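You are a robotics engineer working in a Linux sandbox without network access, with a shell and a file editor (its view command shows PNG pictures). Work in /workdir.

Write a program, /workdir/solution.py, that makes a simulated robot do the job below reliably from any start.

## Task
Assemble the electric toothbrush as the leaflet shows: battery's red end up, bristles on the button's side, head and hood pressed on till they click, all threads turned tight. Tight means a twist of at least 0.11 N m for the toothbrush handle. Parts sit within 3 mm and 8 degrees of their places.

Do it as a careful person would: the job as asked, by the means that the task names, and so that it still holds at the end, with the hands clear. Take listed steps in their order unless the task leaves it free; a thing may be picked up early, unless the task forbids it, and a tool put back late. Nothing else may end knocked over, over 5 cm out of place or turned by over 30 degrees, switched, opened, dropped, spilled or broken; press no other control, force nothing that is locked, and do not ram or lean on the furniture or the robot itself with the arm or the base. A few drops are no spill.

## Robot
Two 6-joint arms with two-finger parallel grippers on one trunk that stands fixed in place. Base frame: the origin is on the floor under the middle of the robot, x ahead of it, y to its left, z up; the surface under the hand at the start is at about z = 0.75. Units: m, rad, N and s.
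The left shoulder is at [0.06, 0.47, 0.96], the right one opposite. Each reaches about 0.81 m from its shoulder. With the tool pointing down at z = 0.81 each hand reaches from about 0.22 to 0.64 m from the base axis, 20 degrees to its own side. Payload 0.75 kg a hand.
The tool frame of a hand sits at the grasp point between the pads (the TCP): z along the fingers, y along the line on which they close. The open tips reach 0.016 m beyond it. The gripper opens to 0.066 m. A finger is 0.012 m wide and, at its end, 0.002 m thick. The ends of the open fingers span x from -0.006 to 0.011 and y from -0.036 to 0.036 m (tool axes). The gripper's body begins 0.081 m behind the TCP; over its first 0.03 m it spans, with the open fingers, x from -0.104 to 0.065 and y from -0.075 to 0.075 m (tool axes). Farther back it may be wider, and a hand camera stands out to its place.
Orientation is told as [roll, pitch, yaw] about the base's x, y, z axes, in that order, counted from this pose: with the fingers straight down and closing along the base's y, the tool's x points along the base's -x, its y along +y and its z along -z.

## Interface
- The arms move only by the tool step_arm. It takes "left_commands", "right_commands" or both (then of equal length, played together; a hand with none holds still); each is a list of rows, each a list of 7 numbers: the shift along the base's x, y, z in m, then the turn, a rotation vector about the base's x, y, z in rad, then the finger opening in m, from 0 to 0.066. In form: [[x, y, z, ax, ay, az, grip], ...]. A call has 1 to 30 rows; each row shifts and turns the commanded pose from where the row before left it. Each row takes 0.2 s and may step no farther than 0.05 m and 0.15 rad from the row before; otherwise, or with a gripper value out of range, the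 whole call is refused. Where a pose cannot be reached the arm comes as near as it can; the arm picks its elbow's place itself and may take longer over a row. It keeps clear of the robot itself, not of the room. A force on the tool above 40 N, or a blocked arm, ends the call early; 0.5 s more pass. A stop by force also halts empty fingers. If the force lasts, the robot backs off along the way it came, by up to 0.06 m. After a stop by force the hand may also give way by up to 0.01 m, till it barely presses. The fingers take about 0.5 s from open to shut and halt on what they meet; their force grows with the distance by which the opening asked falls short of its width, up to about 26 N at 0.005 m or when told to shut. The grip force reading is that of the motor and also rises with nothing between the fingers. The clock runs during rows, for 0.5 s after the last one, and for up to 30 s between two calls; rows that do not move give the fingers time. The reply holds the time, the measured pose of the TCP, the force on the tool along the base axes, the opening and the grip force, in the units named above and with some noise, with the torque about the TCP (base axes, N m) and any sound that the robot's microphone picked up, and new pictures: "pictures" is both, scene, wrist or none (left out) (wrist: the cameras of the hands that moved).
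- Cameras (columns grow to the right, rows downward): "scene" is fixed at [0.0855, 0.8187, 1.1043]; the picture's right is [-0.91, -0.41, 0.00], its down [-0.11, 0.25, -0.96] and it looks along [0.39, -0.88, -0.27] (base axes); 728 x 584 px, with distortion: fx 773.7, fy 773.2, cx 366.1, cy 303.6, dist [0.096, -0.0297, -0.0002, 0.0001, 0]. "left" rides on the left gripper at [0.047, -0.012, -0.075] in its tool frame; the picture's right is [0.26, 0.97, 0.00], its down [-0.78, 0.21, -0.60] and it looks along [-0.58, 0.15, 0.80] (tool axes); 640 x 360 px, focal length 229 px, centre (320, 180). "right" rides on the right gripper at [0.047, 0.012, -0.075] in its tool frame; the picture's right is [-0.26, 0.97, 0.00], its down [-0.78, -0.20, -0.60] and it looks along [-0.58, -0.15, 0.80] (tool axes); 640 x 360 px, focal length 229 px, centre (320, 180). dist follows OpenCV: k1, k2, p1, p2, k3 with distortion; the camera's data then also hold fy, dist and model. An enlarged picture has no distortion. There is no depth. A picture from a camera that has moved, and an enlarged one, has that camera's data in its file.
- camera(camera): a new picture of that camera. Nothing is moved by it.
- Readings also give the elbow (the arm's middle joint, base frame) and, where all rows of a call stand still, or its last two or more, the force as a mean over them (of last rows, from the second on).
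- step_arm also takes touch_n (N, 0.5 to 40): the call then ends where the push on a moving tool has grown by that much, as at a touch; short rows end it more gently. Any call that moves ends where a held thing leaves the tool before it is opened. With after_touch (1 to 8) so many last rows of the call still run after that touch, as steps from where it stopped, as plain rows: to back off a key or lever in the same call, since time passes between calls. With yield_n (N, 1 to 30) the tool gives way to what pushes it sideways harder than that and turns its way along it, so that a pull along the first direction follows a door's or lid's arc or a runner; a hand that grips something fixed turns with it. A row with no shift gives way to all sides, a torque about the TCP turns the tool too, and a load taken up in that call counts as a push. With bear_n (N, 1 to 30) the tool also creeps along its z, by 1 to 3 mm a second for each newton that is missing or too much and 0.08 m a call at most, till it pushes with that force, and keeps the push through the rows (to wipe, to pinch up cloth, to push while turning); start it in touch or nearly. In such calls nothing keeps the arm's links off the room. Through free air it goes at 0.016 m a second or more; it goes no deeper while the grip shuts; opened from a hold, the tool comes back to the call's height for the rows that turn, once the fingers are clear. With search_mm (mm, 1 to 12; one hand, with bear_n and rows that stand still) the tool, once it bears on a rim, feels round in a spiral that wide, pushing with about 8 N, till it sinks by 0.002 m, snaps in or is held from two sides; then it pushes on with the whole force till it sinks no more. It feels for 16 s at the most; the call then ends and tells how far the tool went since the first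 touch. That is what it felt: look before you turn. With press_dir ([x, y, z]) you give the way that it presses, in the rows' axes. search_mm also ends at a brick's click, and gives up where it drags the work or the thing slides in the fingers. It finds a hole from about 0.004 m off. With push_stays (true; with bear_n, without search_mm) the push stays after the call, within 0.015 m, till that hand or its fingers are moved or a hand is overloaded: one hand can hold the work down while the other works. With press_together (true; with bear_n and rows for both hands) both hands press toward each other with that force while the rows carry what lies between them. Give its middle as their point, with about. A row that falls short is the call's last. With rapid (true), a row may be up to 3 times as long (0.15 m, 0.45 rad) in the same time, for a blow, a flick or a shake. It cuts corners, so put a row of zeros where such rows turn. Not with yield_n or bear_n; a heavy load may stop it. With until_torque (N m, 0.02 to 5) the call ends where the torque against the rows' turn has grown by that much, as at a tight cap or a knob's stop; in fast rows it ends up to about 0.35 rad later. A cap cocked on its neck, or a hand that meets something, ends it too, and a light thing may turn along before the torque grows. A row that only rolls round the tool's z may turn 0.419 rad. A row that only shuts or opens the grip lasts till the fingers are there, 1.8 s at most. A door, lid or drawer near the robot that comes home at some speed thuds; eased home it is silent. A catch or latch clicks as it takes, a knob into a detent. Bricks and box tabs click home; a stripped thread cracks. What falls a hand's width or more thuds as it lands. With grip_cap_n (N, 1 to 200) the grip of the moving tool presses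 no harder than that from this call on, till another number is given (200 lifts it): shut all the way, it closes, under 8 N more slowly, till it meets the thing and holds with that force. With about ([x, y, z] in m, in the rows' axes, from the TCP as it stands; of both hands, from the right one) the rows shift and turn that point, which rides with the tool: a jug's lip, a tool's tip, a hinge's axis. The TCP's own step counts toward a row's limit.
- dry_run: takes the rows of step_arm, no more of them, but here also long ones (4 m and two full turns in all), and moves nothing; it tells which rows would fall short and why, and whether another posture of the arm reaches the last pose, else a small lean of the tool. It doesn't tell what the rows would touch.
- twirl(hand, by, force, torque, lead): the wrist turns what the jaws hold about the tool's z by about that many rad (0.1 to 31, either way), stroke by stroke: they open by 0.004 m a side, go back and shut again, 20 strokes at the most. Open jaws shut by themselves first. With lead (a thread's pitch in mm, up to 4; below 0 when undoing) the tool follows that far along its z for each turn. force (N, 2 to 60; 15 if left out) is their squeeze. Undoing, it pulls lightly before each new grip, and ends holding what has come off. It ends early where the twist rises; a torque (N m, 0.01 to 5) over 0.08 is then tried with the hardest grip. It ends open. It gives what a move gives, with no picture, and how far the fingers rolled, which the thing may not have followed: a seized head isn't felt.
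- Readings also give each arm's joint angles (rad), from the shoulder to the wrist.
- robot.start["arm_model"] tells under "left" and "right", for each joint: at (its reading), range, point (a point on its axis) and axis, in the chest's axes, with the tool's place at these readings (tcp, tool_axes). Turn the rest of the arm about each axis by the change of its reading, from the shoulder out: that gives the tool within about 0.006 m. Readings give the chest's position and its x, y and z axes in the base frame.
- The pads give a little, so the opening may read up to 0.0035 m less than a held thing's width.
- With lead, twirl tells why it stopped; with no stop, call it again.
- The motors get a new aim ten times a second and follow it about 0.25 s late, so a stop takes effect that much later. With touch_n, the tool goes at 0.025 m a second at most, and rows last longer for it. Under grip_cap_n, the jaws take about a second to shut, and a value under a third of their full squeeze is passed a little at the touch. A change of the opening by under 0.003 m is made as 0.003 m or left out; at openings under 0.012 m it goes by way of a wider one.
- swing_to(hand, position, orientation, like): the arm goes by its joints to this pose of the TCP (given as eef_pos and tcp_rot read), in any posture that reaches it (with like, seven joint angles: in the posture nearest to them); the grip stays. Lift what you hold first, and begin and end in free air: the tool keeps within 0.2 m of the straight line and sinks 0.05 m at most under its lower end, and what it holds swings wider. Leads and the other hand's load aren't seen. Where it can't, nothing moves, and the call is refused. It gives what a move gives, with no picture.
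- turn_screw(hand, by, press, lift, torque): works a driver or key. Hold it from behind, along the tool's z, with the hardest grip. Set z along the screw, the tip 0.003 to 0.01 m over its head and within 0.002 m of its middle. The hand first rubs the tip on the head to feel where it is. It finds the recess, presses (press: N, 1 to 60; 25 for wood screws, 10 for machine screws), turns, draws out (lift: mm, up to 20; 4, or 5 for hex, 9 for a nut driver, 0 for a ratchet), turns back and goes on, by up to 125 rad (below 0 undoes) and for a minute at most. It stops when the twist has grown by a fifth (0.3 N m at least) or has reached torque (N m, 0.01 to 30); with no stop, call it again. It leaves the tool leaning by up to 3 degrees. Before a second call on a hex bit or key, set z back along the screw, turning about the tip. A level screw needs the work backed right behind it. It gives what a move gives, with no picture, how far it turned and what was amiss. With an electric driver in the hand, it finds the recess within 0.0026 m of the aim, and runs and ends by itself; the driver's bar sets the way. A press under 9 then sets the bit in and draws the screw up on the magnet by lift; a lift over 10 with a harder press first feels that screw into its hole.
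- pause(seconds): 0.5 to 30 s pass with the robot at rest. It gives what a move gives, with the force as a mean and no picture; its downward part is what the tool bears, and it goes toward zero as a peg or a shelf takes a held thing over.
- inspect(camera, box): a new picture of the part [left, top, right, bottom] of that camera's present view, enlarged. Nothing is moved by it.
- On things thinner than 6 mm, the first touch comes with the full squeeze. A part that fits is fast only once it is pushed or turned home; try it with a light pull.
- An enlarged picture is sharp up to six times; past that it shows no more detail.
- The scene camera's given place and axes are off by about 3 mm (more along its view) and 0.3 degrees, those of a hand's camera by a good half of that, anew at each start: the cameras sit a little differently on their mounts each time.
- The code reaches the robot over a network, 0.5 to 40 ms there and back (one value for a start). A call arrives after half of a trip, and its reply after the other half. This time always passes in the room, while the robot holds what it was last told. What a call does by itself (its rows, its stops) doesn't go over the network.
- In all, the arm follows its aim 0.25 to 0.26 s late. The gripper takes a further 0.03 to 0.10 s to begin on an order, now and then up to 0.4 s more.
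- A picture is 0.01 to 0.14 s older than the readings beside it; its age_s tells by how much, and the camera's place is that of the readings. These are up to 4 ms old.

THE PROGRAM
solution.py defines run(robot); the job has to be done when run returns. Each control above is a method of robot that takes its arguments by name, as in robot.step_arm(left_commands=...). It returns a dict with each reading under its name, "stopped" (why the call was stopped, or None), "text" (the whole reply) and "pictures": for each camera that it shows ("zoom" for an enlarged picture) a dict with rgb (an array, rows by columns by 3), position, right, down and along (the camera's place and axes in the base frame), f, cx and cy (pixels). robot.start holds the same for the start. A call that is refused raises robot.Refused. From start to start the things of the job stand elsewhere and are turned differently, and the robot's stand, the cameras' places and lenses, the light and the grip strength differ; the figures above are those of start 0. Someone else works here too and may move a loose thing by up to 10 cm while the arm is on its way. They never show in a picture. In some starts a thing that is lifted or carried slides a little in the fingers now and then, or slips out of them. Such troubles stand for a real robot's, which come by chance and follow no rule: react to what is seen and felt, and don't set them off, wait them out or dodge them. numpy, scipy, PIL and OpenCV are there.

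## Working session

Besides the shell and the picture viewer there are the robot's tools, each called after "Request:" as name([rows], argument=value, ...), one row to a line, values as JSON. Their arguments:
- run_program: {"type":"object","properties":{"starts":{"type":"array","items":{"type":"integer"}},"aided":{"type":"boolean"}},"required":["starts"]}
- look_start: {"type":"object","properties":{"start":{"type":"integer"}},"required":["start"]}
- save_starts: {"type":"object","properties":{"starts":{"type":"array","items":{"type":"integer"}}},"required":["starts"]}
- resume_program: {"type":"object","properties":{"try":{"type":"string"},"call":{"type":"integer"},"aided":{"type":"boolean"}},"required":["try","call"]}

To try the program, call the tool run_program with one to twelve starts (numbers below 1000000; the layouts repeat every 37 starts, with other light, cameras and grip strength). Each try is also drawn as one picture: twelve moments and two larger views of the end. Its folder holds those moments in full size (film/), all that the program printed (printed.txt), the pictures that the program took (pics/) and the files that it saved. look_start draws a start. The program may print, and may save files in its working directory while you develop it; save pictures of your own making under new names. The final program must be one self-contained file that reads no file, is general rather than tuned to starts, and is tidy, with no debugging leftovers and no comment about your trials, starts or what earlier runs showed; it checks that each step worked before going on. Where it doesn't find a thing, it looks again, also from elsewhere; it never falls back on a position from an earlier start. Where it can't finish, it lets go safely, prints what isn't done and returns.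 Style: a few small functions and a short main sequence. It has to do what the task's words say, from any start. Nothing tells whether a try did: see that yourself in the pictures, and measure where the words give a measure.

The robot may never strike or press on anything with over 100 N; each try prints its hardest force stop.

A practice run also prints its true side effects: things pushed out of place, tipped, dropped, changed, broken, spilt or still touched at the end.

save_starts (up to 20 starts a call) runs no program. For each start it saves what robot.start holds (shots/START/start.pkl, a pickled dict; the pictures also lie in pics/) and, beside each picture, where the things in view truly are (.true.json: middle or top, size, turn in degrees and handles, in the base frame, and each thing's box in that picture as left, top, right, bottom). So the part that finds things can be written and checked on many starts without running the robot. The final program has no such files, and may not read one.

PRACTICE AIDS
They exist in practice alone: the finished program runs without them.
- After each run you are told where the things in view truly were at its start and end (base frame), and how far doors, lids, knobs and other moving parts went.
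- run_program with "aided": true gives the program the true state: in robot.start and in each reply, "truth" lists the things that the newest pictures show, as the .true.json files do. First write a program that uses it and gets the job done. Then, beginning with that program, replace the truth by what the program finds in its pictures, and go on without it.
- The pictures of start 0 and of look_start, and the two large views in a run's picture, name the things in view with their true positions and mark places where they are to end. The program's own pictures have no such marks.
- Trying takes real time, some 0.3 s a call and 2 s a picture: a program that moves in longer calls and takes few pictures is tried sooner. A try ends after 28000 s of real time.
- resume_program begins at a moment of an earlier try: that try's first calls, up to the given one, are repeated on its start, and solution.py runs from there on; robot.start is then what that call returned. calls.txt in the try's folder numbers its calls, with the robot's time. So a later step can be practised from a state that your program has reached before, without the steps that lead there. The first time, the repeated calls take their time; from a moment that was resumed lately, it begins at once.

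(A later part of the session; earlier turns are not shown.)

```bash
cd /workdir && cat src/k_handling.py src/m_main.py; cat dev/f1.py dev/dbg.py dev/off.py
```

```text
# --------------------------------------------------------- taking and putting

def grip_point(arm):
    """Where the held part's axis passes between the pads, in the tool's frame."""
    return spot(arm.hold, (PAD - spot(arm.hold)) @ arm.hold[:3, 2])


def look_at(bench, arm, name):
    """See where a thing stands to this hand; a fainter sight will do where all has just been searched anew."""
    needed = FAINT if bench.mishaps else FAIR
    support, view = sight(bench, arm, name, needed)
    if support <= needed:
        raise Mishap(f"the {name} is not where it was")
    arm.trust(view)
    return view


def grips_it(arm, name):
    return 0.6 * PARTS[name].thickness < arm.gap / MM < PARTS[name].thickness + 3.5


def hangs(arm):
    """Tells whether the toothbrush has slid down in the fingers to its collar, neck or shaft; if so, notes how far."""
    slid = arm.load == "foot" and arm.hold[2, 3] > 90 * MM and MM < arm.gap < 21.5 * MM
    if slid:
        arm.hold[2, 3] = np.interp(arm.gap / MM, (3, 10, 19.5), (136, 126, 118)) * MM
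    return slid


def shut_on(arm, name):
    arm.fingers(0)
    LOG('gap', name, gap=arm.gap * 1e3, force=arm.reply[arm.side + '_grasp_force'])
    if not grips_it(arm, name):
        raise Mishap(f"the fingers missed the {name}")


def pick(bench, arm, name, hold):
    """Grip a part so that it has this pose in the tool's frame."""
    T = bench.at[name] @ inv(hold)
    q = postures(arm, T)[0]
    arm.fingers(opening(name, snug=bench.clearance(arm, q, opening(name), [name]) < 0))
    bench.travel(arm, arm.reach(T @ lift(-STAND_OFF / MM), np.sign(q[4])))
    look_at(bench, arm, name)
    T, arm.hold = bench.at[name] @ inv(hold), hold
    arm.approach(T, grip_point(arm), T[:3, 2], 2.2 * MM)
    LOG('grasp', name, miss=arm.miss(T, grip_point(arm)) * 1e3, turn=offset(T, arm.T, T[:3, 3])[3:] / DEG)
    shut_on(arm, name)
    take_over(bench, arm, name)


def take_over(bench, arm, name):
    """Count a thing as held, midway between the fingers."""
    H = inv(arm.T) @ bench.at.pop(name)
    arm.hold = pose(spot(H) * (1, 0, 1), arc(H[:3, 2], H[:3, 2] * (1, 0, 1)) @ H[:3, :3])
    arm.load = name


def rise(arm, by):
    arm.glide(moved(arm.T, Z * by), pace=4 * MM)


def held(bench, arm, slide):
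    """A guess for the part in the hand, which may have slid by some millimetres."""
    T = arm.T @ arm.hold
    side = unit(across(arm.T[:3, 1], T[:3, 2]))
    axes = np.stack([np.cross(side, T[:3, 2]), side, T[:3, 2]], 1)
    return Guess(T, place(arm.T, grip_point(arm)), (slide, 0.7, slide, 1, 1.5 * slide, 2), bench.shapes[arm.load], axes)


def check_load(bench, arm):
    """See how the part lies in the fingers."""
    near, far = held(bench, arm, 3 if hangs(arm) else 1.5), held(bench, arm, 5)
    view = bench.picture(arm, envelope(near.shape, near.T))
    if "foot" in bench.at:
        near.shape = far.shape = screened(near, resting(bench, "foot", bench.at["foot"], 1, 1))
    support, body = max((hunt([view], near, 2000, 4, 8) + 0.04, near), (hunt([view], far, 5000, 5, 8), far),
                        key=lambda fit: fit[0])
    LOG('load', arm.load, view, [body], support, change=offset(body.T, body.expected, body.about) * np.repeat([1e3, 1 / DEG], 3))
    if support > 0.3:
        arm.hold = inv(arm.T) @ body.T


def tool_for(arm, T):
    """The tool's pose, near its present one, that has the held part at T; round parts may be spun."""
    now = arm.T @ arm.hold
    if arm.load != "head":
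        T = pose(spot(T), arc(now[:3, 2], T[:3, 2]) @ now[:3, :3])
    return T @ inv(arm.hold)


def carry(bench, arm, parts, height):
    """Bring the held part to a height over the easiest of these poses."""
    tools = parts @ inv(arm.hold)
    cost = effort(bench, arm, arm.load, tools, height)
    if np.isinf(cost.min()):
        raise Mishap(f"the {arm.load} cannot be put in its place as it is held")
    T = tools[cost.argmin()]
    bench.travel(arm, arm.reach(moved(T, Z * height), np.sign(postures(arm, T)[0][4])))
    return parts[cost.argmin()]


def let_go(arm, spare):
    """Open the fingers and draw the hand back along them."""
    arm.steer(arm.relaxed())
    arm.load = None
    arm.fingers(arm.gap + spare * MM)
    arm.glide(arm.T @ lift(-STAND_OFF / MM), pace=4 * MM)


def put_down(bench, arm, T):
    """Set the held part on the desk at T, spun as suits the arm."""
    name = arm.load
    T = carry(bench, arm, spun(T, SPINS), 40 * MM)
    check_load(bench, arm)
    view = take_bearings(bench, arm)
    if view:
        arm.trust(view)
    goal, point = T @ inv(arm.hold), grip_point(arm)
    arm.approach(moved(goal, Z * 5 * MM), point, -Z, 4 * MM)
    arm.advance(moved(goal, -Z * 3 * MM), point, -Z, 2 * MM, give=4 * MM)
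    LOG('down', name, miss=arm.miss(goal, point) * 1e3)
    bench.at[name] = T
    let_go(arm, 14)
    look_at(bench, arm, name)


def unload(bench, arm):
    """Set the held part down wherever that is easy."""
    for upright in (True, False):
        for _, T in zip(range(15), resting_places(bench, arm.load, upright)):
            if effort(bench, arm, arm.load, spun(T, SPINS) @ inv(arm.hold), 40 * MM).min() < 4:
                return put_down(bench, arm, T)
    raise Mishap(f"there is no place to put the {arm.load} down")


def move(bench, name, T, arm, hold):
    LOG('move', name, to=spot(T) * 1e3, axis=T[:3, 2], tilt=np.arctan2(-hold[0, 2], -hold[2, 2]) / DEG, left=arm.mirror < 0)
    pick(bench, arm, name, hold)
    rise(arm, 40 * MM)
    put_down(bench, arm, T)


def direct_grip(bench, name):
    """The best way to take a part to the toothbrush at once, and the efforts at both ends."""
    take, put = efforts(bench, name, bench.at[name]), efforts(bench, name, *destination(bench, name))
    return choose_grip(bench, name, take, put), take, put


def hindrances(bench, name, others):
    """For each of the other parts that is near, about what this one would cost without it."""
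    axis = place(bench.at[name], core(bench.shapes[name]))
    for other in sorted(others):
        apart = distance(bench.group([other]).solids, axis).min()
        T = bench.at.pop(other)
        (cost, _, _), take, _ = direct_grip(bench, name)
        bench.at[other] = T
        yield min(cost + 0.5, take.min() + 7 + 20 * apart, 12 + 20 * apart if apart < 0.08 else np.inf), other


def improve(bench, name, cost, put, others):
    """Move a part that is hard to get, or another that hinders it. Gives the one moved, if any was worth it."""
    detour, *way_round = choose_stopover(bench, name, put)
    for promise, other in sorted([(detour + 2 * (name == "head"), name), *hindrances(bench, name, others)]):
        if promise < cost - 1.5:
            first, *how = (detour, *way_round) if other == name else choose_stopover(bench, other, shun=name)
            if np.isfinite(first):
                move(bench, other, *how)
                return other


def plan_grip(bench, name):
    """The arm and the hold that take a part to the toothbrush; things are moved first where there is no good one."""
    if name not in bench.at:
        raise Mishap(f"the {name} is not to be found")
    changes = []
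    while True:
        (cost, arm, hold), _, put = direct_grip(bench, name)
        LOG('grip', name, cost=min(cost, 99), tilt=np.arctan2(-hold[0, 2], -hold[2, 2]) / DEG, left=arm.mirror < 0, take=min(_.min(), 99))
        if cost < 4.5 or len(changes) == 3 or None in changes:
            break
        changes.append(improve(bench, name, cost, put, set(bench.at) & set(HOMES) - {name, *changes}))
    if np.isinf(cost):
        raise Mishap(f"the {name} cannot be brought to the toothbrush")
    return arm, hold


# ------------------------------------------------------------------- the job

def withdraw(bench, arm):
    """Get a hand away from things after a mishap; it keeps a part that it still holds."""
    name = arm.load
    if name:
        arm.fingers(0)
        down = "foot" in bench.at and (on_toothbrush(bench, arm.T @ arm.hold) or np.inf) < PARTS[name].stops[-1] + 2.7
        if hangs(arm) or grips_it(arm, name) and not down:
            clear = 40 * MM if name == "foot" else bench.shapes["foot"].height + 25 * MM
            with contextlib.suppress(Mishap):
                rise(arm, np.clip(clear - tip_height(arm) * MM, MM, 0.12))
            return
        bench.at[name] = arm.T @ arm.hold
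    if name or bench.clearance(arm, arm.q, arm.gap) < 20 * MM:
        let_go(arm, 16)


def look_on_toothbrush(bench, name):
    """See whether a part has stayed on the toothbrush."""
    arm = wrist_arm(bench)
    T = bench.at[name] = bench.at["foot"] @ lift(PARTS[name].seat)
    bench.watch(arm, joint_region(bench, name, T), 0.18, 0.28, lambda d: -2 * unit(d)[:, 2], ["foot", name])
    stand_by(bench, arm, name, T)
    try:
        accept(bench, arm, name)
    except Mishap:
        del bench.at[name]


def take_stock(bench):
    """Find everything anew."""
    last = {name: T for name, T in bench.at.items() if name in HOMES}
    above = [name for name, T in last.items() if norm((spot(T) - spot(bench.at.get("foot", pose())))[:2]) < 12 * MM]
    views = survey(bench)
    SAVE(bench, views)
    for name in above:
        bench.unexplored = 0.04
        look_on_toothbrush(bench, name)
    loose = [name for name in SEARCH_ORDER if name not in {**bench.built, **bench.at} and not bench.holder(name)]
    find_parts(bench, loose, views, {name: last[name] for name in last.keys() - above})
    for view in views:
        view.maps.clear()


def recover(bench, keep):
    """Get the hands clear, find everything anew, and put down what is held unless it is to be kept."""
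    for arm in bench.arms:
        withdraw(bench, arm)
    take_stock(bench)
    for arm in bench.arms:
        if arm.load not in (None, keep):
            unload(bench, arm)
    if not any(arm.load for arm in bench.arms) and ("handle" not in bench.built or lies(bench.at["foot"])):
        place_foot(bench)


def persevere(bench, step, *names):
    """Do a step; after a mishap, take stock and try it again. Tells whether it got done."""
    for bench.mishaps in range(7):
        try:
            if bench.mishaps:
                recover(bench, keep=names[0] if names and bench.mishaps % 2 else None)
            step(bench, *names)
            return True
        except Defeat as defeat:
            print(f"Giving up: {defeat}")
            break
        except Exception as mishap:
            TRACE(bench, mishap)
            print(f"Mishap: {mishap}")
    return False


def clear_hands(bench):
    """Set down what is still held, and take the hands away from the work."""
    for arm in bench.arms:
        for step in (withdraw, unload, park):
                if arm.load or step is not unload:
                    step(bench, arm)


SEARCH_ORDER = ("ring", "battery", "handle", "head", "hood")
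STEPS = [("finding the parts", take_stock), ("standing the foot", place_foot),
         ("putting the battery in", fit_part, "battery"), ("putting the handle on", fit_part, "handle"),
         ("screwing the handle down", screw_down), ("tightening the handle", tighten),
         ("putting the ring on", fit_part, "ring"),
         ("pressing the head on", fit_part, "head"), ("pressing the hood on", fit_part, "hood")]


def run(robot):
    bench = Bench(robot)
    left = list(STEPS)
    while left and persevere(bench, *left[0][1:]):
        del left[0]
    clear_hands(bench)
    print("Not done: " + ", ".join(step[0] for step in left) if left else "The toothbrush is assembled.")
run=guarded(lambda robot: steps(Bench(robot)))
import pickle, glob, json, sys, time
np.set_printoptions(precision=3, suppress=True, linewidth=200)
def bright(rgb): return np.clip((rgb[:,:,::-1]/max(np.percentile(rgb,98),20))**.75*255,0,255).astype('uint8').copy()
def overlay(view,items,zoom=1,im=None,r=12):
    im=bright(view.rgb) if im is None else im
    im[view.free==0,0]=90
    if zoom!=1: im=cv2.resize(im,None,fx=zoom,fy=zoom,interpolation=cv2.INTER_CUBIC)
    for shape,T in items:
        _,uv,n,seen=(a[0] for a in trace(view,shape,T[None]))
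        if seen.sum()==0: continue
        miss,clear=view.nearest_edges(uv[seen],n[seen],2.5)
        for p,m,c in zip(uv[seen],miss,clear):
            cv2.circle(im,tuple(np.round(((p+.5)*zoom-.5)*16).astype(int).tolist()),r,(0,255,0) if c>.25 and abs(m)<1.5 else (0,0,255),-1,cv2.LINE_AA,4)
    return im
def tile(ims,cols,path,size=None):
    if size: ims=[cv2.resize(i,None,fx=min(size[0]/i.shape[1],size[1]/i.shape[0]),fy=min(size[0]/i.shape[1],size[1]/i.shape[0]),interpolation=cv2.INTER_AREA) for i in ims]
    H=max(i.shape[0] for i in ims); W=max(i.shape[1] for i in ims)
    ims=[np.pad(i,((0,H-i.shape[0]),(0,W-i.shape[1]),(0,0))) for i in ims]; ims+=[ims[0]*0]*(-len(ims)%cols)
    cv2.imwrite(path,np.vstack([np.hstack(ims[i:i+cols]) for i in range(0,len(ims),cols)]))
NAMES={'toothbrush leaflet':'leaflet','battery board':'battery board','brush head board':'head board','toothbrush foot':'foot','toothbrush battery':'battery','toothbrush handle':'handle','colour ring':'ring','brush head':'head','toothbrush hood':'hood'}
def truth(s):
    th={}
    for c in ('scene','left','right'):
        for t in json.load(open(f'/workdir/shots/{s%37}/pics/000_{c}.true.json'))['things']: 
            if t['name'] in NAMES: th[NAMES[t['name']]]=t
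    return th
def tpose(t): return pose([*t['centre'][:2],t['centre'][2]-t['size'][2]/2],turn(Z*t['yaw']*DEG))
read=lambda r,h: pose(r[h+'_eef_pos'],Rotation.from_euler('xyz',r[h+'_tcp_rot']).as_matrix()@TOOL_DOWN)
def freeze(v): return {k:x for k,x in v.__dict__.items() if k not in('tone','maps','unclaimed')}
def thaw(d):
    T=d['T']; v=View(dict(rgb=d['rgb'],f=d['f'],cx=d['centre'][0]+.5,cy=d['centre'][1]+.5,position=T[:3,3],right=T[:3,0],down=T[:3,1],along=T[:3,2]),d.get('white'))
    v.__dict__.update({k:x for k,x in d.items() if k not in('grain',)}); return v
def grid_near(c,r,s): return grid((c[0]-r,c[0]+r),(c[1]-r,c[1]+r),s)
MAXCALLS=1300
class Stop(BaseException): pass
class Counted:
    def __init__(s,robot): s.r=robot; s.n=0; s.Refused=robot.Refused; s.start=robot.start
    def __getattr__(s,k):
        f=getattr(s.r,k)
        def g(**a):
            s.n+=1
            if s.n>MAXCALLS: raise Stop('too many calls')
            s.last=f(**a); return s.last
        return g
View.__getstate__=freeze
View.__setstate__=lambda s,d: s.__dict__.update(thaw(d).__dict__)
import copyreg, traceback
def _pk(o): return dict(o.__dict__)
def keep(bench,tag):
    r=bench.robot; d=dict(at=bench.at,scene_fix=bench.scene_fix,n=r.n,more={k:v for k,v in bench.__dict__.items() if k not in('robot','arms','shapes','at','scene_fix','fixed','dbg')},
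        arms=[{k:(v if k!='sightings' else [dict(T=x.T,reading=x.reading,q=x.q,certainty=x.certainty,white=getattr(x,'white',150)) for x in v]) for k,v in a.__dict__.items() if k not in('robot','lens','reply')}|{'lens':freeze(a.lens)} for a in bench.arms])
    pickle.dump(d,open(f'keep_{tag}.pkl','wb')); say(f'[{tag} @{r.n} t={time.process_time():.0f} {__import__("resource").getrusage(0).ru_maxrss//1024}MB]')
def restore(robot,path):
    import types
    d=pickle.load(open(path,'rb')); b=Bench.__new__(Bench); b.robot=robot; b.shapes=dict(SHAPES); b.at=d['at']; b.scene_fix=d['scene_fix']; b.unexplored=0; b.mishaps=0; b.arms=[]; b.__dict__.update(d['more']); robot.n=d['n']
    for x in d['arms']:
        a=Arm.__new__(Arm); a.white=160; a.__dict__.update(x); a.robot=robot; a.lens=thaw(x['lens']); a.sightings=[types.SimpleNamespace(**s) for s in x['sightings']]; a.note(robot.start); b.arms.append(a)
    if not hasattr(b,'built'): b.built={'foot':0}
    for a in b.arms: a.__dict__.setdefault('clicked',False); a.__dict__.setdefault('knows_fingers',True)
    if len(b.built)>1: b.note_seat(*list(b.built.items())[-1])
    return b
def guarded(f):
    def run(robot):
        try: f(Counted(robot))
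        except BaseException as e: print('EXC',repr(e)[:300],[(t.name,t.lineno) for t in traceback.extract_tb(e.__traceback__)[-5:]])
    return run
def save_views(path,views,extra=None): pickle.dump(([freeze(v) for v in views],extra),open(path,'wb'))
def load_views(path):
    V,x=pickle.load(open(path,'rb')); return [thaw(v) for v in V],x
PICS=[]; QUIET=set()
def LOG(tag,name,view=None,bodies=(),value=None,**kw):
    if view is not None and not isinstance(view,View): view,value=None,view
    f=lambda v: np.round(np.array(v,float),2 if np.abs(v).max()<1.001 else 1).tolist()
    if view is not None:
        n=len(PICS); PICS.append(1)
        im=overlay(view,[(b.shape,b.T) for b in bodies],r=14); cv2.putText(im,f'{n} {tag} {name}',(5,20),0,.7,(0,255,255),2); cv2.imwrite(f'v{n:03d}.jpg',im)
        pickle.dump((freeze(view),[(b.T,b.expected) for b in bodies]),open(f'v{n:03d}.pkl','wb'))
    open('log.txt','a').write(' '.join([str(len(PICS)-1) if view is not None else '-',tag,name]+([str(f(value))] if value is not None else [])+[f'{k}={f(v)}'.replace(' ','') for k,v in kw.items()])+'\n')

_adv=Arm.advance
def _advance(s,T,point,way,*a,**k):
    L=[]; f=s.shift
    def sh(*x,**y):
        f(*x,**y); m=s.miss(T,point)*1e3; L.append(f'{m@way:.1f}/{norm(across(m,way)):.1f}')
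    s.shift=sh
    try: return _adv(s,T,point,way,*a,**k)
    finally: del s.shift; open('log.txt','a').write('   adv '+' '.join(L)+'\n')
Arm.advance=_advance
_act=Arm.act
def _act2(s,control,aim,**k):
    try: return _act(s,control,aim,**k)
    finally:
        x={a:b for a,b in s.reply.items() if not a.startswith(('left','right','chest','time_s','text','pictures','truth','stops so')) and b}
        if x: open('log.txt','a').write(f'   !{s.robot.n} {control} {x}\n')
Arm.act=_act2
def peek(bench,arm,tag,low=0,high=.2):
    st=bench.shapes['foot']; v=bench.picture(arm,place(bench.at['foot'],np.array([(x,y,z) for x in(-.02,.02) for y in(-.02,.02) for z in(low,high)])))
    LOG(tag,'',v,[])
def true_now(bench,*names):
    r=bench.robot.camera(camera='scene'); open('log.txt','a').write('   truth '+str([(NAMES[t['name']],t['centre'],t['yaw'],t['tilt']) for t in r['truth'] if NAMES.get(t['name']) in names])+'\n')

def say(*a): open('log.txt','a').write('   '+' '.join(str(x) for x in a)+'\n')
def which(robot): return min(range(37),key=lambda s: sum(norm(np.array(t['centre'])-truth(s).get(NAMES[t['name']],t)['centre']) for t in robot.start.get('truth',[]) if t['name'] in NAMES and 'board' in t['name'] or 'leaflet' in t['name']))
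def tail(r): return r['text'].split('chest axes')[-1][62:500].replace('\n',' ')
def resume(robot):
    import os
    q=np.r_[tuple(np.delete(robot.start[s+'_joint angles'],2) for s in('left','right'))]; best=[]
    for f in sorted(glob.glob('/workdir/runs/*/keep_*.pkl'),key=os.path.getmtime,reverse=True)[:200]:
        d=pickle.load(open(f,'rb'))
        best.append((np.abs(np.r_[d['arms'][0]['q'],d['arms'][1]['q']]-q).sum()+len(best)*1e-6,f))
    e,f=min(best); print('from',f[14:],round(e,3)); return restore(robot,f)

KEEP=keep
def true_all(bench,tag):
    r=bench.robot.camera(camera='scene')
    if 'truth' in r: say('TRUTH',tag,' '.join(f"{NAMES[t['name']]}{[round(c*1e3) for c in t['centre']]}y{t['yaw']:.0f}t{t['tilt']}".replace(' ','') for t in r['truth'] if NAMES.get(t['name']) in PARTS))

def SAVE(bench,views): save_views(f'views{bench.robot.n}.pkl',views,bench.at)
def TRACE(bench,e):
    say('MISHAP',f'@{bench.robot.n}',repr(e)[:200],' '.join(f'{t.name}:{t.lineno}' for t in traceback.extract_tb(e.__traceback__)[1:][-6:])); true_all(bench,'mishap'); keep(bench,f'm{bench.robot.n}')
    bench.total=getattr(bench,'total',0)+1
    if bench.total>=LIMIT or not isinstance(e,Mishap) and bench.total>=2: raise Stop('enough')
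LIMIT=4
def steps(bench,first=0,last=99):
    for k,(what,*step) in enumerate(STEPS):
        if first<=k<=last:
            bench.step=k
            if k: keep(bench,f's{k}')
            print(f'{k}@{bench.robot.n}',end=' ')
            if not persevere(bench,*step): print('FAILED',what); break
            true_all(bench,what)
            if k==0: say('AT',{n:(spot(T,SHAPES[n].height/2)*1e3).round().astype(int).tolist() for n,T in bench.at.items() if n in PARTS})
    else: print('DONE')
    keep(bench,'end'); clear_hands(bench)
class R: Refused=KeyError
def offline(path):
    d=pickle.load(open(path,'rb')); r=R(); r.start={}
    for a in d['arms']:
        s=a['side']; T=a['reading']; r.start.update({s+'_eef_pos':T[:3,3],s+'_tcp_rot':Rotation.from_matrix(T[:3,:3]@TOOL_DOWN).as_euler('xyz'),s+'_joint angles':np.insert(a['q'],2,0),s+'_finger_gap':a['gap']})
    return restore(r,path)
```

```bash
cd /workdir && cat src/l_build.py
```

```text
# ----------------------------------------------------- building the toothbrush

BUTTON = np.array([0, -13.8, 76.5]) * MM
SCREWED_HOME, PITCH, TIGHT = 24, 2.5, 0.22


def joint_region(bench, name, T):
    """Points round the lower end of a part at T and round the toothbrush below it."""
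    stack = bench.shapes["foot"]
    low = min(spot(T)[2] - DESK, stack.height) - 35 * MM - 0.7 * SHAPES[name].height
    return np.vstack([envelope(SHAPES[name], T, high=65 * MM), envelope(stack, bench.at["foot"], low)])


def stand_by(bench, arm, name, T, near=0.2):
    """Let the other hand's camera watch a part at T and the toothbrush, from the side."""
    own = unit(across(place(arm.T, arm.mount[:3, 3]) - spot(bench.at["foot"]), Z))
    front = -bench.at["foot"][:3, 1] * (name == "head")
    bench.watch(bench.other(arm), joint_region(bench, name, T), near, near + 0.13,
                lambda d: (unit(d) @ front - 4 * norm(d) - 2 * unit(d)[:, 2] ** 2
                           - 3 * np.abs(np.abs(unit(across(d, Z)) @ own) - 0.45)), ["foot"])


def see_joint(bench, arm, name, part):
    """Fit a part and the toothbrush together, in both hands' pictures. Gives the part's support."""
    for _ in range(2):
        part.T, base = part.expected, resting(bench, "foot", bench.at["foot"], 2, 0.1)
        views = [bench.picture(a, joint_region(bench, name, part.T)) for a in (arm, bench.other(arm))]
        if None in views:
            raise Mishap("the toothbrush is out of sight")
        supports = match_pair(views, part, base, views[0] if arm.load else base)
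        if supports[1] > 0.27 and views[0].support > 0.25:
            break
        LOG('misfit', name, views[0], [part, base], [*supports, views[0].support])
    else:
        raise Mishap("the toothbrush is not where it was")
    if name == "head":
        respin(views, part)
    LOG('joint', name, views[0], [part, base], supports)
    LOG('joint', name, views[1], [part, base], supports, change=offset(part.T, part.expected, part.about) * np.repeat([1e3, 1 / DEG], 3), off=(spot(part.T) - spot(base.T)) * 1e3, tilt=part.T[:2, 2] / DEG, spin=rotvec((inv(base.T) @ part.T)[:3, :3])[2] / DEG)
    arm.trust(views[0])
    bench.at["foot"] = base.T
    if name == "head":
        any(find_button(bench, view) for view in views)
    return supports[0]


def measure(bench, arm):
    """See how the held part stands to the toothbrush."""
    for _ in range(2):
        part = held(bench, arm, 1.5)
        if see_joint(bench, arm, arm.load, part) > (0.19 if arm.load == "battery" else 0.27):
            arm.hold = inv(arm.T) @ part.T
            return
        check_load(bench, arm)
    raise Mishap(f"the {arm.load} is not to be seen in the hand")


def on_toothbrush(bench, T):
    """How high (mm) a part at T is on the toothbrush, or None if it is not on it."""
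    x, y, z = spot(inv(bench.at["foot"]) @ T)
    if np.hypot(x, y) < 8 * MM and 0 < z < bench.shapes["foot"].height and T[2, 2] > 0.9:
        return z / MM


def tip_height(arm):
    return (spot(arm.T @ arm.hold)[2] - DESK) / MM


def over_axis(bench, arm, height):
    """The tool's pose that has the held part upright on the toothbrush's axis; the hood makes way for the bristles."""
    aside = -3 * Y * (arm.load == "hood" and height > 140)
    return tool_for(arm, bench.at["foot"] @ pose((aside + height * Z) * MM))


def misalignment(bench, arm, height):
    """How far the held part's lower end is off the toothbrush's axis (mm), and how far it is turned amiss (degrees)."""
    T, tip = over_axis(bench, arm, height), spot(arm.hold)
    return norm(arm.miss(T, tip)[:2]) / MM, norm(offset(T, arm.T, tip)[3:] * (1, 1, 0.7)) / DEG


def hover(bench, arm, height):
    """Bring the held part's lower end down to this height over the toothbrush, by sight."""
    for _ in range(5):
        measure(bench, arm)
        if max(misalignment(bench, arm, height)) < 1.8 and abs(tip_height(arm) - height) < 4:
            return
        arm.approach(over_axis(bench, arm, height), spot(arm.hold), -Z, 2 * MM)


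def sink(bench, arm, height):
    """Lower the held part to this height, more firmly while it is seen to be centred. Tells whether it got there."""
    for give in (6, 8, 10):
        arm.advance(over_axis(bench, arm, height), spot(arm.hold), -Z, 2.5 * MM, give * MM, 1.1 * MM)
        measure(bench, arm)
        aside, askew = misalignment(bench, arm, height)
        if arm.clicked or tip_height(arm) < height + 2.7:
            return arm.clicked or arm.load != "head" or askew < 3
        if aside > 1.2:
            break
    return False


def thread_on(bench, arm):
    """Get the held part down onto the toothbrush, from stop to stop; where it catches, lift it and aim anew."""
    (first, *stops), caught = PARTS[arm.load].stops, []
    for _ in range(5):
        if on_toothbrush(bench, arm.T @ arm.hold) is None:
            hover(bench, arm, first)
        else:
            measure(bench, arm)
        if all(tip_height(arm) < height or sink(bench, arm, height) for height in stops):
            return
        LOG('caught', arm.load, at=tip_height(arm), amiss=misalignment(bench, arm, 0))
        caught.append(tip_height(arm))
        rise(arm, (first + 10 - tip_height(arm)) * MM)
        if arm.load == "hood" and len(caught) > 1 and min(caught) > first - 14:
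            arm.hold = end_for_end("hood", arm.hold)
            raise Mishap("the hood seems to be upside down")
    raise Mishap(f"the {arm.load} does not go on")


def press_home(arm):
    """Press the held part down, harder and harder, till it clicks."""
    T, part, force = arm.T, PARTS[arm.load], 6
    while not arm.clicked and force <= part.press and tip_height(arm) > part.seat - 8:
        before = tip_height(arm)
        arm.steer(arm.bear(arm.reach(moved(T, Z * (arm.T - T)[2, 3])) + arm.sag, force, spot(arm.hold)))
        LOG('press', arm.load, f=force, tip=tip_height(arm), F=arm.reply[arm.side + '_force'], gap=arm.gap * 1e3, side=(arm.T - T)[:2, 3] * 1e3)
        force += 3 * (tip_height(arm) > before - 1)


def see_seat(bench, arm, name, height):
    """The pose of a part that is expected on the toothbrush at about this height."""
    T = bench.at["foot"] @ lift(height)
    part = Guess(T, spot(T), (1.5, 1.5, 3, 1, 1, 4), SHAPES[name])
    if see_joint(bench, arm, name, part) < 0.25 or on_toothbrush(bench, part.T) is None:
        raise Mishap(f"the {name} is not on the toothbrush")
    return part.T


def clasp(bench, arm, height, roll):
    """The tool's pose on the toothbrush's axis with the fingers straight down, and the wrist at this roll."""
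    T = pose(spot(bench.at["foot"], height * MM), TOOL_DOWN)
    return spun(T, roll - arm.mirror * arm.reach(T, 1)[5])


def wrist_arm(bench):
    return min(bench.free_arms(), key=lambda arm: screwing_effort(arm, spot(bench.at["foot"])))


def go_above(bench, arm, roll):
    arm.fingers(opening("handle"))
    bench.travel(arm, arm.reach(clasp(bench, arm, 155, roll), 1))


def grip_handle(bench, arm):
    """Grip the handle from above, clear of its button."""
    T = clasp(bench, arm, bench.built["handle"] + 80, arm.mirror * arm.q[5])
    arm.approach(T, PAD * Z, -Z, 1.5 * MM)
    LOG('clasp', '', miss=arm.miss(T, PAD * Z) * 1e3, tilt=arm.T[:2, 2] / DEG)
    shut_on(arm, "handle")
    if arm.gap < 21.5 * MM:
        raise Mishap("the handle is gripped amiss")


def twist_handle(bench, arm, by, force):
    """Grip the handle, push it down with this force and turn it."""
    grip_handle(bench, arm)
    arm.steer(arm.push(force) + ROLL * arm.mirror * by)
    LOG('twisted', '', F=arm.reply[arm.side + '_force'], z=(arm.T[2, 3] - DESK) * 1e3)
    let_go(arm, 16)


def see_handle(bench, arm):
    """Note how high the handle sits on the foot. Gives how far (mm) it has yet to go down."""
    height = bench.built.pop("handle")
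    bench.note_seat("foot", 0)
    try:
        height = max(on_toothbrush(bench, see_seat(bench, arm, "handle", height)), SCREWED_HOME)
    finally:
        bench.note_seat("handle", height)
    return height - SCREWED_HOME


def screw_down(bench):
    """Screw the handle down, pushing so that the desk holds the foot."""
    arm, force, left = wrist_arm(bench), 20, np.inf
    go_above(bench, arm, -2.6)
    stand_by(bench, arm, "handle", bench.at["foot"] @ lift(60), near=0.28)
    for _ in range(7):
        before, left = left, see_handle(bench, arm)
        if left < 0.5 or before < 1.5 and left < 1.2:
            return bench.note_seat("handle", SCREWED_HOME)
        force = min(force + 5 * (before - left < 1), 30)
        twist_handle(bench, arm, min(2 * np.pi * left / PITCH + 1.2, 5.2), force)
        go_above(bench, arm, -2.6 if left > 1.5 else -1)
    raise Mishap("the handle does not screw down")


def side_grips(bench, arm, poses):
    """The tool's poses for a level grip on the foot at each of its poses, and their efforts."""
    tools = spun(poses[..., None, None, :, :], SPINS[::2]) @ inv(holding(np.array([90, -90]) * DEG, 12, 6))[:, None]
    tools = tools.reshape(*poses.shape[:-2], -1, 4, 4)
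    return tools, effort(bench, arm, "foot", tools, 0)


def meeting_posture(bench, arm):
    """A posture that holds the toothbrush up, over the desk, where the other hand can get at its foot."""
    here, points = spot(bench.at["foot"]), bench.area(0.05)
    points = np.vstack([here, points[surely_on_desk(bench, points, 0)]])
    points = np.vstack([points + Z * height * MM for height in (90, 125)])
    q = from_above(arm, points, SCREWED_HOME + 80, -1)
    easiest = np.sort(np.minimum(side_grips(bench, bench.other(arm), pose(points))[1], 5))[:, :4]
    cost = awkwardness(q) + easiest.mean(1) + 5 * norm(points - here)
    cost[~(bench.clearance(arm, q, WIDE, ["foot"]) > 0.02) | (bench.room(points, ["foot"]) < 0.04)] = np.inf
    LOG('meet', '', cost=cost.min(), at=points[cost.argmin()], here=here)
    if not cost.min() < 6:
        raise Mishap("there is no room to hold the toothbrush with both hands")
    return q[cost.argmin()]


def grip_foot(bench, arm):
    """Let the other hand grip the foot of the toothbrush that this arm holds up."""
    helper = bench.other(arm)
    tools, cost = side_grips(bench, helper, arm.T @ arm.hold)
    q = postures(helper, tools)[0]
    cost[~(bench.between_arms(helper, q) > 0)] = np.inf
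    best = cost.argmin()
    if np.isinf(cost[best]):
        raise Mishap("the other hand cannot get at the foot")
    hold = inv(tools[best]) @ arm.T @ arm.hold
    helper.fingers(52 * MM)
    bench.travel(helper, helper.reach(tools[best] @ lift(-STAND_OFF / MM), np.sign(q[best, 4])))
    arm.fingers(0)
    if arm.gap < 21.5 * MM:
        raise Mishap("the toothbrush has slid in the fingers")
    body = held(bench, arm, 3)
    view = bench.picture(helper, envelope(body.shape, body.T, high=70 * MM))
    support = 0 if view is None else match([view], body)
    LOG('foot', '', view, [body], support, change=offset(body.T, body.expected, body.about) * np.repeat([1e3, 1 / DEG], 3))
    if support < FAIR or angle(body.T[:3, 2], Z) > 12 * DEG:
        raise Mishap("the toothbrush is not to be seen upright in the hand")
    helper.trust(view)
    arm.hold, T = inv(arm.T) @ body.T, body.T @ inv(hold)
    helper.approach(T, spot(hold, 12 * MM), T[:3, 2], 1.5 * MM)
    helper.fingers(0)
    LOG('footgrip', '', miss=helper.miss(T, spot(hold, 12 * MM)) * 1e3, gap=helper.gap * 1e3)
    if not 26 * MM < helper.gap < 36 * MM:
        raise Mishap("the fingers missed the foot")


def wrench(arm, idle):
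    """Turn the handle in small steps till it takes the twist that is sought, beyond that of the idle wrist."""
    twists = [0]
    for _ in range(70):
        twists.append(arm.twist(0.02 if twists[-1] > 0.07 else 0.05, 1) - idle)
        if np.mean(twists[-2:]) > TIGHT:
            LOG('tight', '', twists, idle=idle)
            return
    raise Mishap("the handle does not get tight")


def tighten(bench):
    """Lift the toothbrush, hold its foot with the other hand, turn the handle tight and stand it down again."""
    arm, site = wrist_arm(bench), bench.at["foot"]
    meeting = meeting_posture(bench, arm)
    go_above(bench, arm, -1)
    look_at(bench, arm, "foot")
    grip_handle(bench, arm)
    take_over(bench, arm, "foot")
    rise(arm, 40 * MM)
    bench.travel(arm, meeting)
    idle = arm.twist(0.3, 8)
    try:
        grip_foot(bench, arm)
        KEEP(bench, 'both')
        wrench(arm, idle)
    finally:
        let_go(bench.other(arm), 22)
    put_down(bench, arm, site)


def find_button(bench, view):
    """Tells whether the view shows the whole button; if so, the foot's -y is made to point to it."""
    base = spot(bench.at["foot"])
    sides = bearing(view.T[:3, 3] - base) + np.arange(-62, 63) * DEG
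    points = base + norm(BUTTON[:2]) * heading(sides)[:, None] + Z * (BUTTON[2] + np.arange(-6, 7)[:, None] * MM)
    u, v, seen = view.pixels(view.project(points))
    redness = view.tone[v, u, 1] / view.tone[v, u, 0]
    teal = (seen & (redness < np.percentile(redness, 75) - 0.1)).sum(1)
    side = sides @ teal / max(teal.sum(), 1)
    LOG('button', '', count=teal.sum(), width=(teal > 3).sum(), at=side / DEG, off=(side - sides[62]) / DEG)
    near = np.abs(sides - side) < 25 * DEG
    whole = (37 < (teal > 3).sum() < 53 and teal.sum() < 1.1 * teal[near].sum()
             and abs(side - sides[62]) < 38 * DEG and seen[near].all())
    if whole:
        bench.at["foot"] = pose(base, spin(Z, side + np.pi / 2))
    return whole


def turn_button(bench, side):
    """Turn the toothbrush on the desk till its button points to this side."""
    arm = wrist_arm(bench)
    for roll in (0, 1, -1, 1.9, -1.9, 2.8, -2.8, 0.5, -0.5, 1.45, -1.45, 2.35, -2.35):
        go_above(bench, arm, roll)
        if find_button(bench, look_at(bench, arm, "foot")):
            break
    else:
        raise Mishap("the button is not to be seen")
    by = wrap(bearing(-bench.at["foot"][:3, 1]) - side)
    if abs(by) > 10 * DEG:
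        go_above(bench, arm, -by / 2)
        look_at(bench, arm, "foot")
        twist_handle(bench, arm, by, -np.inf)
        bench.at["foot"] = spun(bench.at["foot"], -by)


def see_button(bench, front):
    """Look at the toothbrush from this side to see exactly where its button points. Tells whether it points there."""
    arm = min(bench.free_arms(), key=lambda arm: angle(across(arm.shoulder - spot(bench.at["foot"]), Z), front))
    region = envelope(bench.shapes["foot"], bench.at["foot"], 40 * MM, 110 * MM)
    bench.watch(arm, region, 0.14, 0.26, lambda d: 5 * unit(across(d, Z)) @ front + unit(d) @ front, ["foot"])
    return find_button(bench, look_at(bench, arm, "foot")) and angle(-bench.at["foot"][:3, 1], front) < 20 * DEG


def face_button(bench, arm, hold):
    """Turn the button to where the bristles of a head in this hold go best; with the head in hand, only check it."""
    T, height = destination(bench, "head")
    fronts = -spun(T, SPINS)[:, :3, 1]
    cost = effort(bench, arm, "head", spun(T, SPINS) @ inv(hold), height)
    cost = np.minimum(cost, 9) + 2 * np.maximum(fronts[:, 0], 0)
    front = fronts[0 if arm.load else sum(np.roll(cost, k) for k in (-1, 0, 0, 1)).argmin()]
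    for _ in range(3):
        if not arm.load:
            turn_button(bench, bearing(front))
        if see_button(bench, front):
            return
    raise Mishap("the button does not face the right way")


def fetch(bench, name):
    """Get a part into a hand and over the toothbrush. Gives that arm."""
    arm = bench.holder(name)
    arm, hold = (arm, arm.hold) if arm else plan_grip(bench, name)
    seated = not arm.load and on_toothbrush(bench, bench.at[name])
    if name == "head" and not seated:
        face_button(bench, arm, hold)
    if not arm.load:
        pick(bench, arm, name, hold)
        KEEP(bench, name + '_held')
        if not seated:
            rise(arm, 40 * MM)
    if not seated:
        T, height = destination(bench, name)
        carry(bench, arm, spun(T, SPINS[:1 if name == "head" else None]), height)
        arm.clicked = bench.other(arm).clicked = False
    return arm


def accept(bench, arm, name):
    """Count a part that was left on the toothbrush as built in, if it sits in its place."""
    part = PARTS[name]
    bench.at[name] = bench.at["foot"] @ lift(part.seat)
    T = bench.at[name] = see_seat(bench, arm, name, part.seat)
    if on_toothbrush(bench, T) < part.seat + 2.5 and (arm.clicked or bench.other(arm).clicked or not part.press):
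        del bench.at[name]
        bench.note_seat(name, part.seat)
        if name == "head" and angle(T[:3, 1], bench.at["foot"][:3, 1]) > 9 * DEG:
            raise Defeat("the head has clicked in with its bristles beside the button")


def fit_part(bench, name):
    """Put a part on the toothbrush, and see that it sits in its place."""
    for _ in range(3):
        if name in bench.built:
            return
        arm = fetch(bench, name)
        stand_by(bench, arm, name, bench.at["foot"] @ lift((PARTS[name].stops[0] + PARTS[name].seat) / 2))
        check_load(bench, arm)
        KEEP(bench, name + '_brought')
        thread_on(bench, arm)
        press_home(arm)
        bench.at[name] = arm.T @ arm.hold
        let_go(arm, 22)
        accept(bench, arm, name)
    if name not in bench.built:
        raise Mishap(f"the {name} does not go home")


def place_foot(bench):
    """Stand the foot where both arms can work on it, with all that is on it if it has fallen over."""
    bench.site = choose_site(bench)
    if lies(bench.at["foot"]):
        examine(bench, "foot")
        move(bench, "foot", bench.site, *plan_grip(bench, "foot"))
    elif bench.site is not None:
        (cost, arm, hold), _, _ = direct_grip(bench, "foot")
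        if np.isfinite(cost):
            move(bench, "foot", bench.site, arm, hold)
```

```bash
cd /workdir && grep -n "" runs/060_start1038/log.txt | tail -70 | cut -c1-330; cat runs/060_start1038/printed.txt | tail; tail -30 runs/060_start1038/calls.txt | cut -c1-300
```

```text
200:59 joint ring [0.77, 0.65]
201:60 joint ring [0.77, 0.65] change=[0.21,0.01,-0.01,-0.07,-0.15,0.01] off=[0.5,0.5,107.0] tilt=[-0.01,0.33] spin=0.01
202:   [s7 @446 t=171 513MB]
203:- grip head cost=4.9 tilt=62.0 left=1.0 take=0.06
204:- move head to=[354.1,-81.1,750.0] axis=[0.0,0.0,1.0] tilt=-0.0 left=0.0
205:- respin  [0.62, 0.33, 0.48] by=-0.01
206:61 sight head [0.62]
207:- drop head 0.0
208:   adv 6.5/0.7 2.8/1.7 -2.3/2.7
209:   adv 4.7/0.9 2.5/0.2 0.8/0.3 -0.3/0.4
210:- grasp head miss=[-0.36,-0.1,0.26] turn=[0.04,-0.45,0.48]
211:- gap head gap=10.6 force=32.9
212:62 load head 0.65 change=[-0.1,-0.9,0.2,-1.4,-1.7,1.3]
213:   adv 10.8/1.5 7.9/1.3 4.7/0.3 1.3/0.3 0.4/0.3
214:   adv 5.5/0.3 2.9/0.2 1.2/0.2 -0.3/0.1
215:   adv 5.4/0.2 3.9/0.2 2.7/0.3 2.6/1.0 2.8/1.7 2.9/1.7
216:- down head miss=[-0.7,-1.5,0.1]
217:- respin  [0.56, 0.28, 0.48] by=0.33
218:63 sight head [0.56]
219:- drop head 0.0
220:- grip head cost=2.2 tilt=55.0 left=0.0 take=0.0
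221:64 sight foot [0.73]
222:- drop foot -0.0
223:- button  count=419.0 width=34.0 at=114.1 off=-46.3
224:65 sight foot [0.71]
225:- drop foot -0.0
226:- button  count=540.0 width=44.0 at=109.2 off=5.7
227:66 sight foot [0.71]
228:- drop foot -0.0
229:   adv 6.8/0.7 5.0/0.6 2.0/0.5 0.5/0.5
230:   adv 6.1/0.7 3.2/0.5 0.9/0.4 -0.9/0.5
231:- clasp  miss=[0.1,-0.53,0.89] tilt=[0.15,-0.37]
232:- gap handle gap=23.7 force=32.9
233:- twisted  F=[3.3,-2.1,0.2] z=103.3
234:67 sight foot [0.55]
235:- drop foot -0.0
236:- button  count=520.0 width=44.0 at=-142.0 off=8.8
237:- respin  [0.69, 0.34, 0.46] by=0.02
238:68 sight head [0.69]
239:- drop head 0.0
240:   adv 7.7/0.2 4.5/0.5 1.9/1.1 -0.4/0.8
241:   adv 5.3/0.5 2.8/0.8 -0.0/0.6
242:- grasp head miss=[-0.53,0.31,0.07] turn=[0.04,0.15,0.19]
243:- gap head gap=10.9 force=33.0
244:   [head_held @526 t=188 513MB]
245:69 load head 0.41 change=[-3.6,-4.3,-5.8,-0.9,-0.8,1.7]
246:   [head_brought @536 t=190 513MB]
247:- respin  [0.5, 0.15, 0.43] by=11.5
248:70 joint head [0.52, 0.62]
249:71 joint head [0.52, 0.62] change=[0.7,0.4,-0.8,-1.2,2.8,12.8] off=[-4.4,-4.1,152.7] tilt=[2.0,2.2] spin=14.1
250:- button  count=0.0 width=0.0 at=0.0 off=150.8
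251:- button  count=161.0 width=15.0 at=200.9 off=56.1
252:   adv 
253:   adv 2.7/1.2 3.6/1.2 4.1/1.3 4.4/0.8
254:- respin  [0.57, 0.18, 0.41] by=3.7
255:72 joint head [0.54, 0.63]
256:73 joint head [0.54, 0.63] change=[0.5,0.6,2.8,-1.0,2.0,4.1] off=[-0.9,0.7,148.3] tilt=[2.1,1.9] spin=4.7
257:- button  count=0.0 width=0.0 at=0.0 off=165.7
258:- button  count=159.0 width=14.0 at=201.1 off=56.2
259:   MISHAP @545 Mishap('the right arm cannot go straight there') fit_part:2249 thread_on:1976 hover:1955 approach:812 glide:774
260:   [m546 @546 t=196 513MB]
261:   !554 swing_to {'stopped': 'stopped (right hand): the force on the tool passed its limit at 40 N (the readings are from after the stop); the commanded pose is now the measured one', 'stopped (right hand)': 'the force on the tool passed its limit at 40 N (the readings are from after the stop); the commanded pose is now the 
262:   MISHAP @555 Halt('the right arm stopped: stopped (right hand): the force on the tool passed its limit at 40 N (the readings are from after the stop); the commanded pose is now the measured one') travel_to_any:1040 travel:988 travel:996 swing:746 _act2:2458 act:722
263:   [m556 @556 t=198 513MB]
264:   !567 swing_to {'stopped': 'stopped (right hand): the force on the tool passed its limit at 40 N (the readings are from after the stop); the commanded pose is now the measured one', 'stopped (right hand)': 'the force on the tool passed its limit at 40 N (the readings are from after the stop); the commanded pose is now the 
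265:   MISHAP @568 Halt('the right arm stopped: stopped (right hand): the force on the tool passed its limit at 40 N (the readings are from after the stop); the commanded pose is now the measured one') travel_to_any:1040 travel:988 travel:996 swing:746 _act2:2458 act:722
266:   [m569 @569 t=201 513MB]
267:   !574 swing_to {'stopped': 'stopped (right hand): the force on the tool passed its limit at 40 N (the readings are from after the stop); the commanded pose is now the measured one', 'stopped (right hand)': 'the force on the tool passed its limit at 40 N (the readings are from after the stop); the commanded pose is now the 
268:   MISHAP @575 Halt('the right arm stopped: stopped (right hand): the force on the tool passed its limit at 40 N (the readings are from after the stop); the commanded pose is now the measured one') travel_to_any:1040 travel:988 travel:996 swing:746 _act2:2458 act:722
269:   [m576 @576 t=202 513MB]
0@0 1@61 2@62 3@138 4@212 5@304 6@384 7@446 Mishap: the right arm cannot go straight there
Mishap: the right arm stopped: stopped (right hand): the force on the tool passed its limit at 40 N (the readings are from after the stop); the commanded pose is now the measured one
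Mishap: the right arm stopped: stopped (right hand): the force on the tool passed its limit at 40 N (the readings are from after the stop); the commanded pose is now the measured one
EXC Stop('enough') [('run', 2431), ('<lambda>', 2502), ('steps', 2497), ('persevere', 2339), ('TRACE', 2489)]
546 625.9 s step_arm
547 626.9 s step_arm
548 627.8 s step_arm
549 629.6 s swing_to
550 631.8 s swing_to
551 632.6 s swing_to
552 632.7 s camera
553 635.0 s swing_to
554 637.4 s step_arm
555 637.4 s camera
556 638.2 s step_arm
557 638.9 s step_arm
558 639.6 s step_arm
559 641.6 s swing_to
560 643.3 s swing_to
561 644.3 s swing_to
562 644.3 s camera
563 646.7 s swing_to
564 647.9 s swing_to
565 647.9 s camera
566 650.4 s swing_to
567 652.9 s step_arm
568 652.9 s camera
569 653.7 s step_arm
570 654.4 s step_arm
571 656.2 s swing_to
572 656.3 s camera
573 658.7 s swing_to
574 661.7 s step_arm
575 661.7 s camera
```

```bash
cd /workdir && grep -h "tight" runs/06*/log.txt runs/059*/log.txt runs/058*/log.txt | cut -c1-500; grep -E "twisted|joint handle|clasp" runs/060_start1036/log.txt | cut -c1-220 | tail -30
```

```text
- tight  [0.0, 0.06, 0.06, 0.09, 0.07, 0.06, 0.02, 0.05, 0.07, 0.1, 0.02, 0.05, 0.03, 0.04, 0.07, 0.05, 0.04, 0.09, 0.04, 0.03, 0.05, 0.06, 0.02, 0.04, 0.09, 0.07, 0.05, 0.06, 0.08, 0.01, 0.07, 0.1, 0.06, 0.09, 0.07, 0.07, 0.07, 0.09, 0.07, 0.06, 0.04, 0.1, 0.05, 0.08, 0.1, 0.05, 0.08, 0.12, 0.08, 0.12, 0.12, 0.14, 0.17, 0.18, 0.16, 0.2, 0.16, 0.21, 0.13, 0.18, 0.2, 0.19, 0.22, 0.21, 0.24] idle=-0.01
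- tight  [0.0, 0.15, 0.11, 0.17, 0.17, 0.14, 0.19, 0.22, 0.21, 0.21, 0.22, 0.19, 0.23, 0.2, 0.31] idle=0.02
- tight  [0.0, 0.15, 0.14, 0.21, 0.22, 0.22] idle=0.01
- tight  [0.0, 0.12, 0.18, 0.19, 0.2, 0.14, 0.2, 0.19, 0.2, 0.22, 0.18, 0.2, 0.2, 0.23, 0.23] idle=0.03
- tight  [0.0, 0.16, 0.19, 0.17, 0.17, 0.21, 0.22, 0.16, 0.21, 0.23, 0.25] idle=0.0
- tight  [0.0, 0.12, 0.14, 0.17, 0.18, 0.19, 0.18, 0.23, 0.18, 0.24, 0.23] idle=0.01
- tight  [0.0, 0.12, 0.15, 0.16, 0.17, 0.24, 0.15, 0.23, 0.22] idle=0.03
- tight  [0.0, 0.16, 0.16, 0.16, 0.19, 0.19, 0.22, 0.14, 0.19, 0.26] idle=0.0
- tight  [0.0, 0.14, 0.11, 0.12, 0.13, 0.14, 0.13, 0.19, 0.14, 0.22, 0.18, 0.19, 0.21, 0.2, 0.23, 0.25] idle=0.03
- tight  [0.0, 0.09, 0.09, 0.11, 0.16, 0.12, 0.16, 0.15, 0.14, 0.19, 0.17, 0.19, 0.17, 0.18, 0.21, 0.2, 0.18, 0.29] idle=0.03
- tight  [0.0, 0.11, 0.12, 0.18, 0.16, 0.16, 0.18, 0.21, 0.19, 0.21, 0.19, 0.2, 0.22, 0.24] idle=0.02
- tight  [0.0, 0.1, 0.16, 0.18, 0.17, 0.19, 0.18, 0.16, 0.23, 0.22] idle=0.02
- tight  [0.0, 0.15, 0.15, 0.13, 0.21, 0.13, 0.19, 0.2, 0.19, 0.23, 0.21, 0.2, 0.25] idle=0.01
- tight  [0.0, 0.12, 0.16, 0.13, 0.18, 0.21, 0.17, 0.18, 0.2, 0.18, 0.25, 0.24] idle=0.03
- tight  [0.0, 0.13, 0.14, 0.14, 0.17, 0.16, 0.19, 0.22, 0.2, 0.22, 0.23] idle=0.02
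- tight  [0.0, 0.13, 0.13, 0.14, 0.17, 0.18, 0.17, 0.17, 0.17, 0.21, 0.24] idle=0.01
- tight  [0.0, 0.12, 0.1, 0.13, 0.17, 0.15, 0.18, 0.19, 0.2, 0.19, 0.2, 0.21, 0.23] idle=0.02
31 joint handle [0.44, 0.55]
32 joint handle [0.44, 0.55] change=[0.07,-0.54,-0.82,0.48,0.61,-0.02] off=[-2.3,-1.8,83.7] tilt=[1.1,-0.5] spin=52.4
33 joint handle [0.48, 0.58]
34 joint handle [0.48, 0.58] change=[0.3,-0.3,1.8,-0.2,-0.5,0.0] off=[1.6,-1.0,65.9] tilt=[-0.4,0.43] spin=52.6
35 joint handle [0.48, 0.57]
36 joint handle [0.48, 0.57] change=[-0.12,-0.18,-0.2,0.28,0.29,0.0] off=[0.1,0.0,44.7] tilt=[-0.33,0.24] spin=52.6
37 joint handle [0.49, 0.58]
38 joint handle [0.49, 0.58] change=[-0.36,-0.32,-0.14,0.1,0.13,0.01] off=[0.0,-0.1,29.3] tilt=[-0.24,0.09] spin=52.4
39 joint handle [0.5, 0.62]
40 joint handle [0.5, 0.62] change=[-0.91,-0.43,0.25,0.03,-0.11,0.0] off=[-0.0,-0.2,29.2] tilt=[0.07,0.0] spin=0.0
41 joint handle [0.57, 0.6]
42 joint handle [0.57, 0.6] change=[-0.44,-0.71,0.25,-0.37,-0.12,0.02] off=[0.1,-0.0,29.3] tilt=[0.03,0.42] spin=0.02
- clasp  miss=[-0.2,-0.4,1.4] tilt=[-0.39,0.44]
- twisted  F=[4.2,-3.9,19.5] z=104.3
43 joint handle [0.56, 0.6]
44 joint handle [0.56, 0.6] change=[-0.1,-0.2,-2.2,-0.2,-0.0,0.0] off=[0.1,0.0,27.0] tilt=[0.14,0.32] spin=0.01
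- clasp  miss=[-0.33,-0.15,-0.22] tilt=[-0.18,0.46]
- twisted  F=[5.2,-5.0,18.7] z=104.2
45 joint handle [0.64, 0.67]
46 joint handle [0.64, 0.67] change=[-0.2,-0.1,-3.0,-0.1,0.1,-0.0] off=[0.1,0.1,24.0] tilt=[0.28,0.2] spin=-0.0
- clasp  miss=[-0.61,0.7,0.15] tilt=[-0.25,0.34]
- clasp  miss=[0.04,-0.52,0.3] tilt=[0.21,-0.1]
- twisted  F=[-2.9,1.7,-2.7] z=104.0
```

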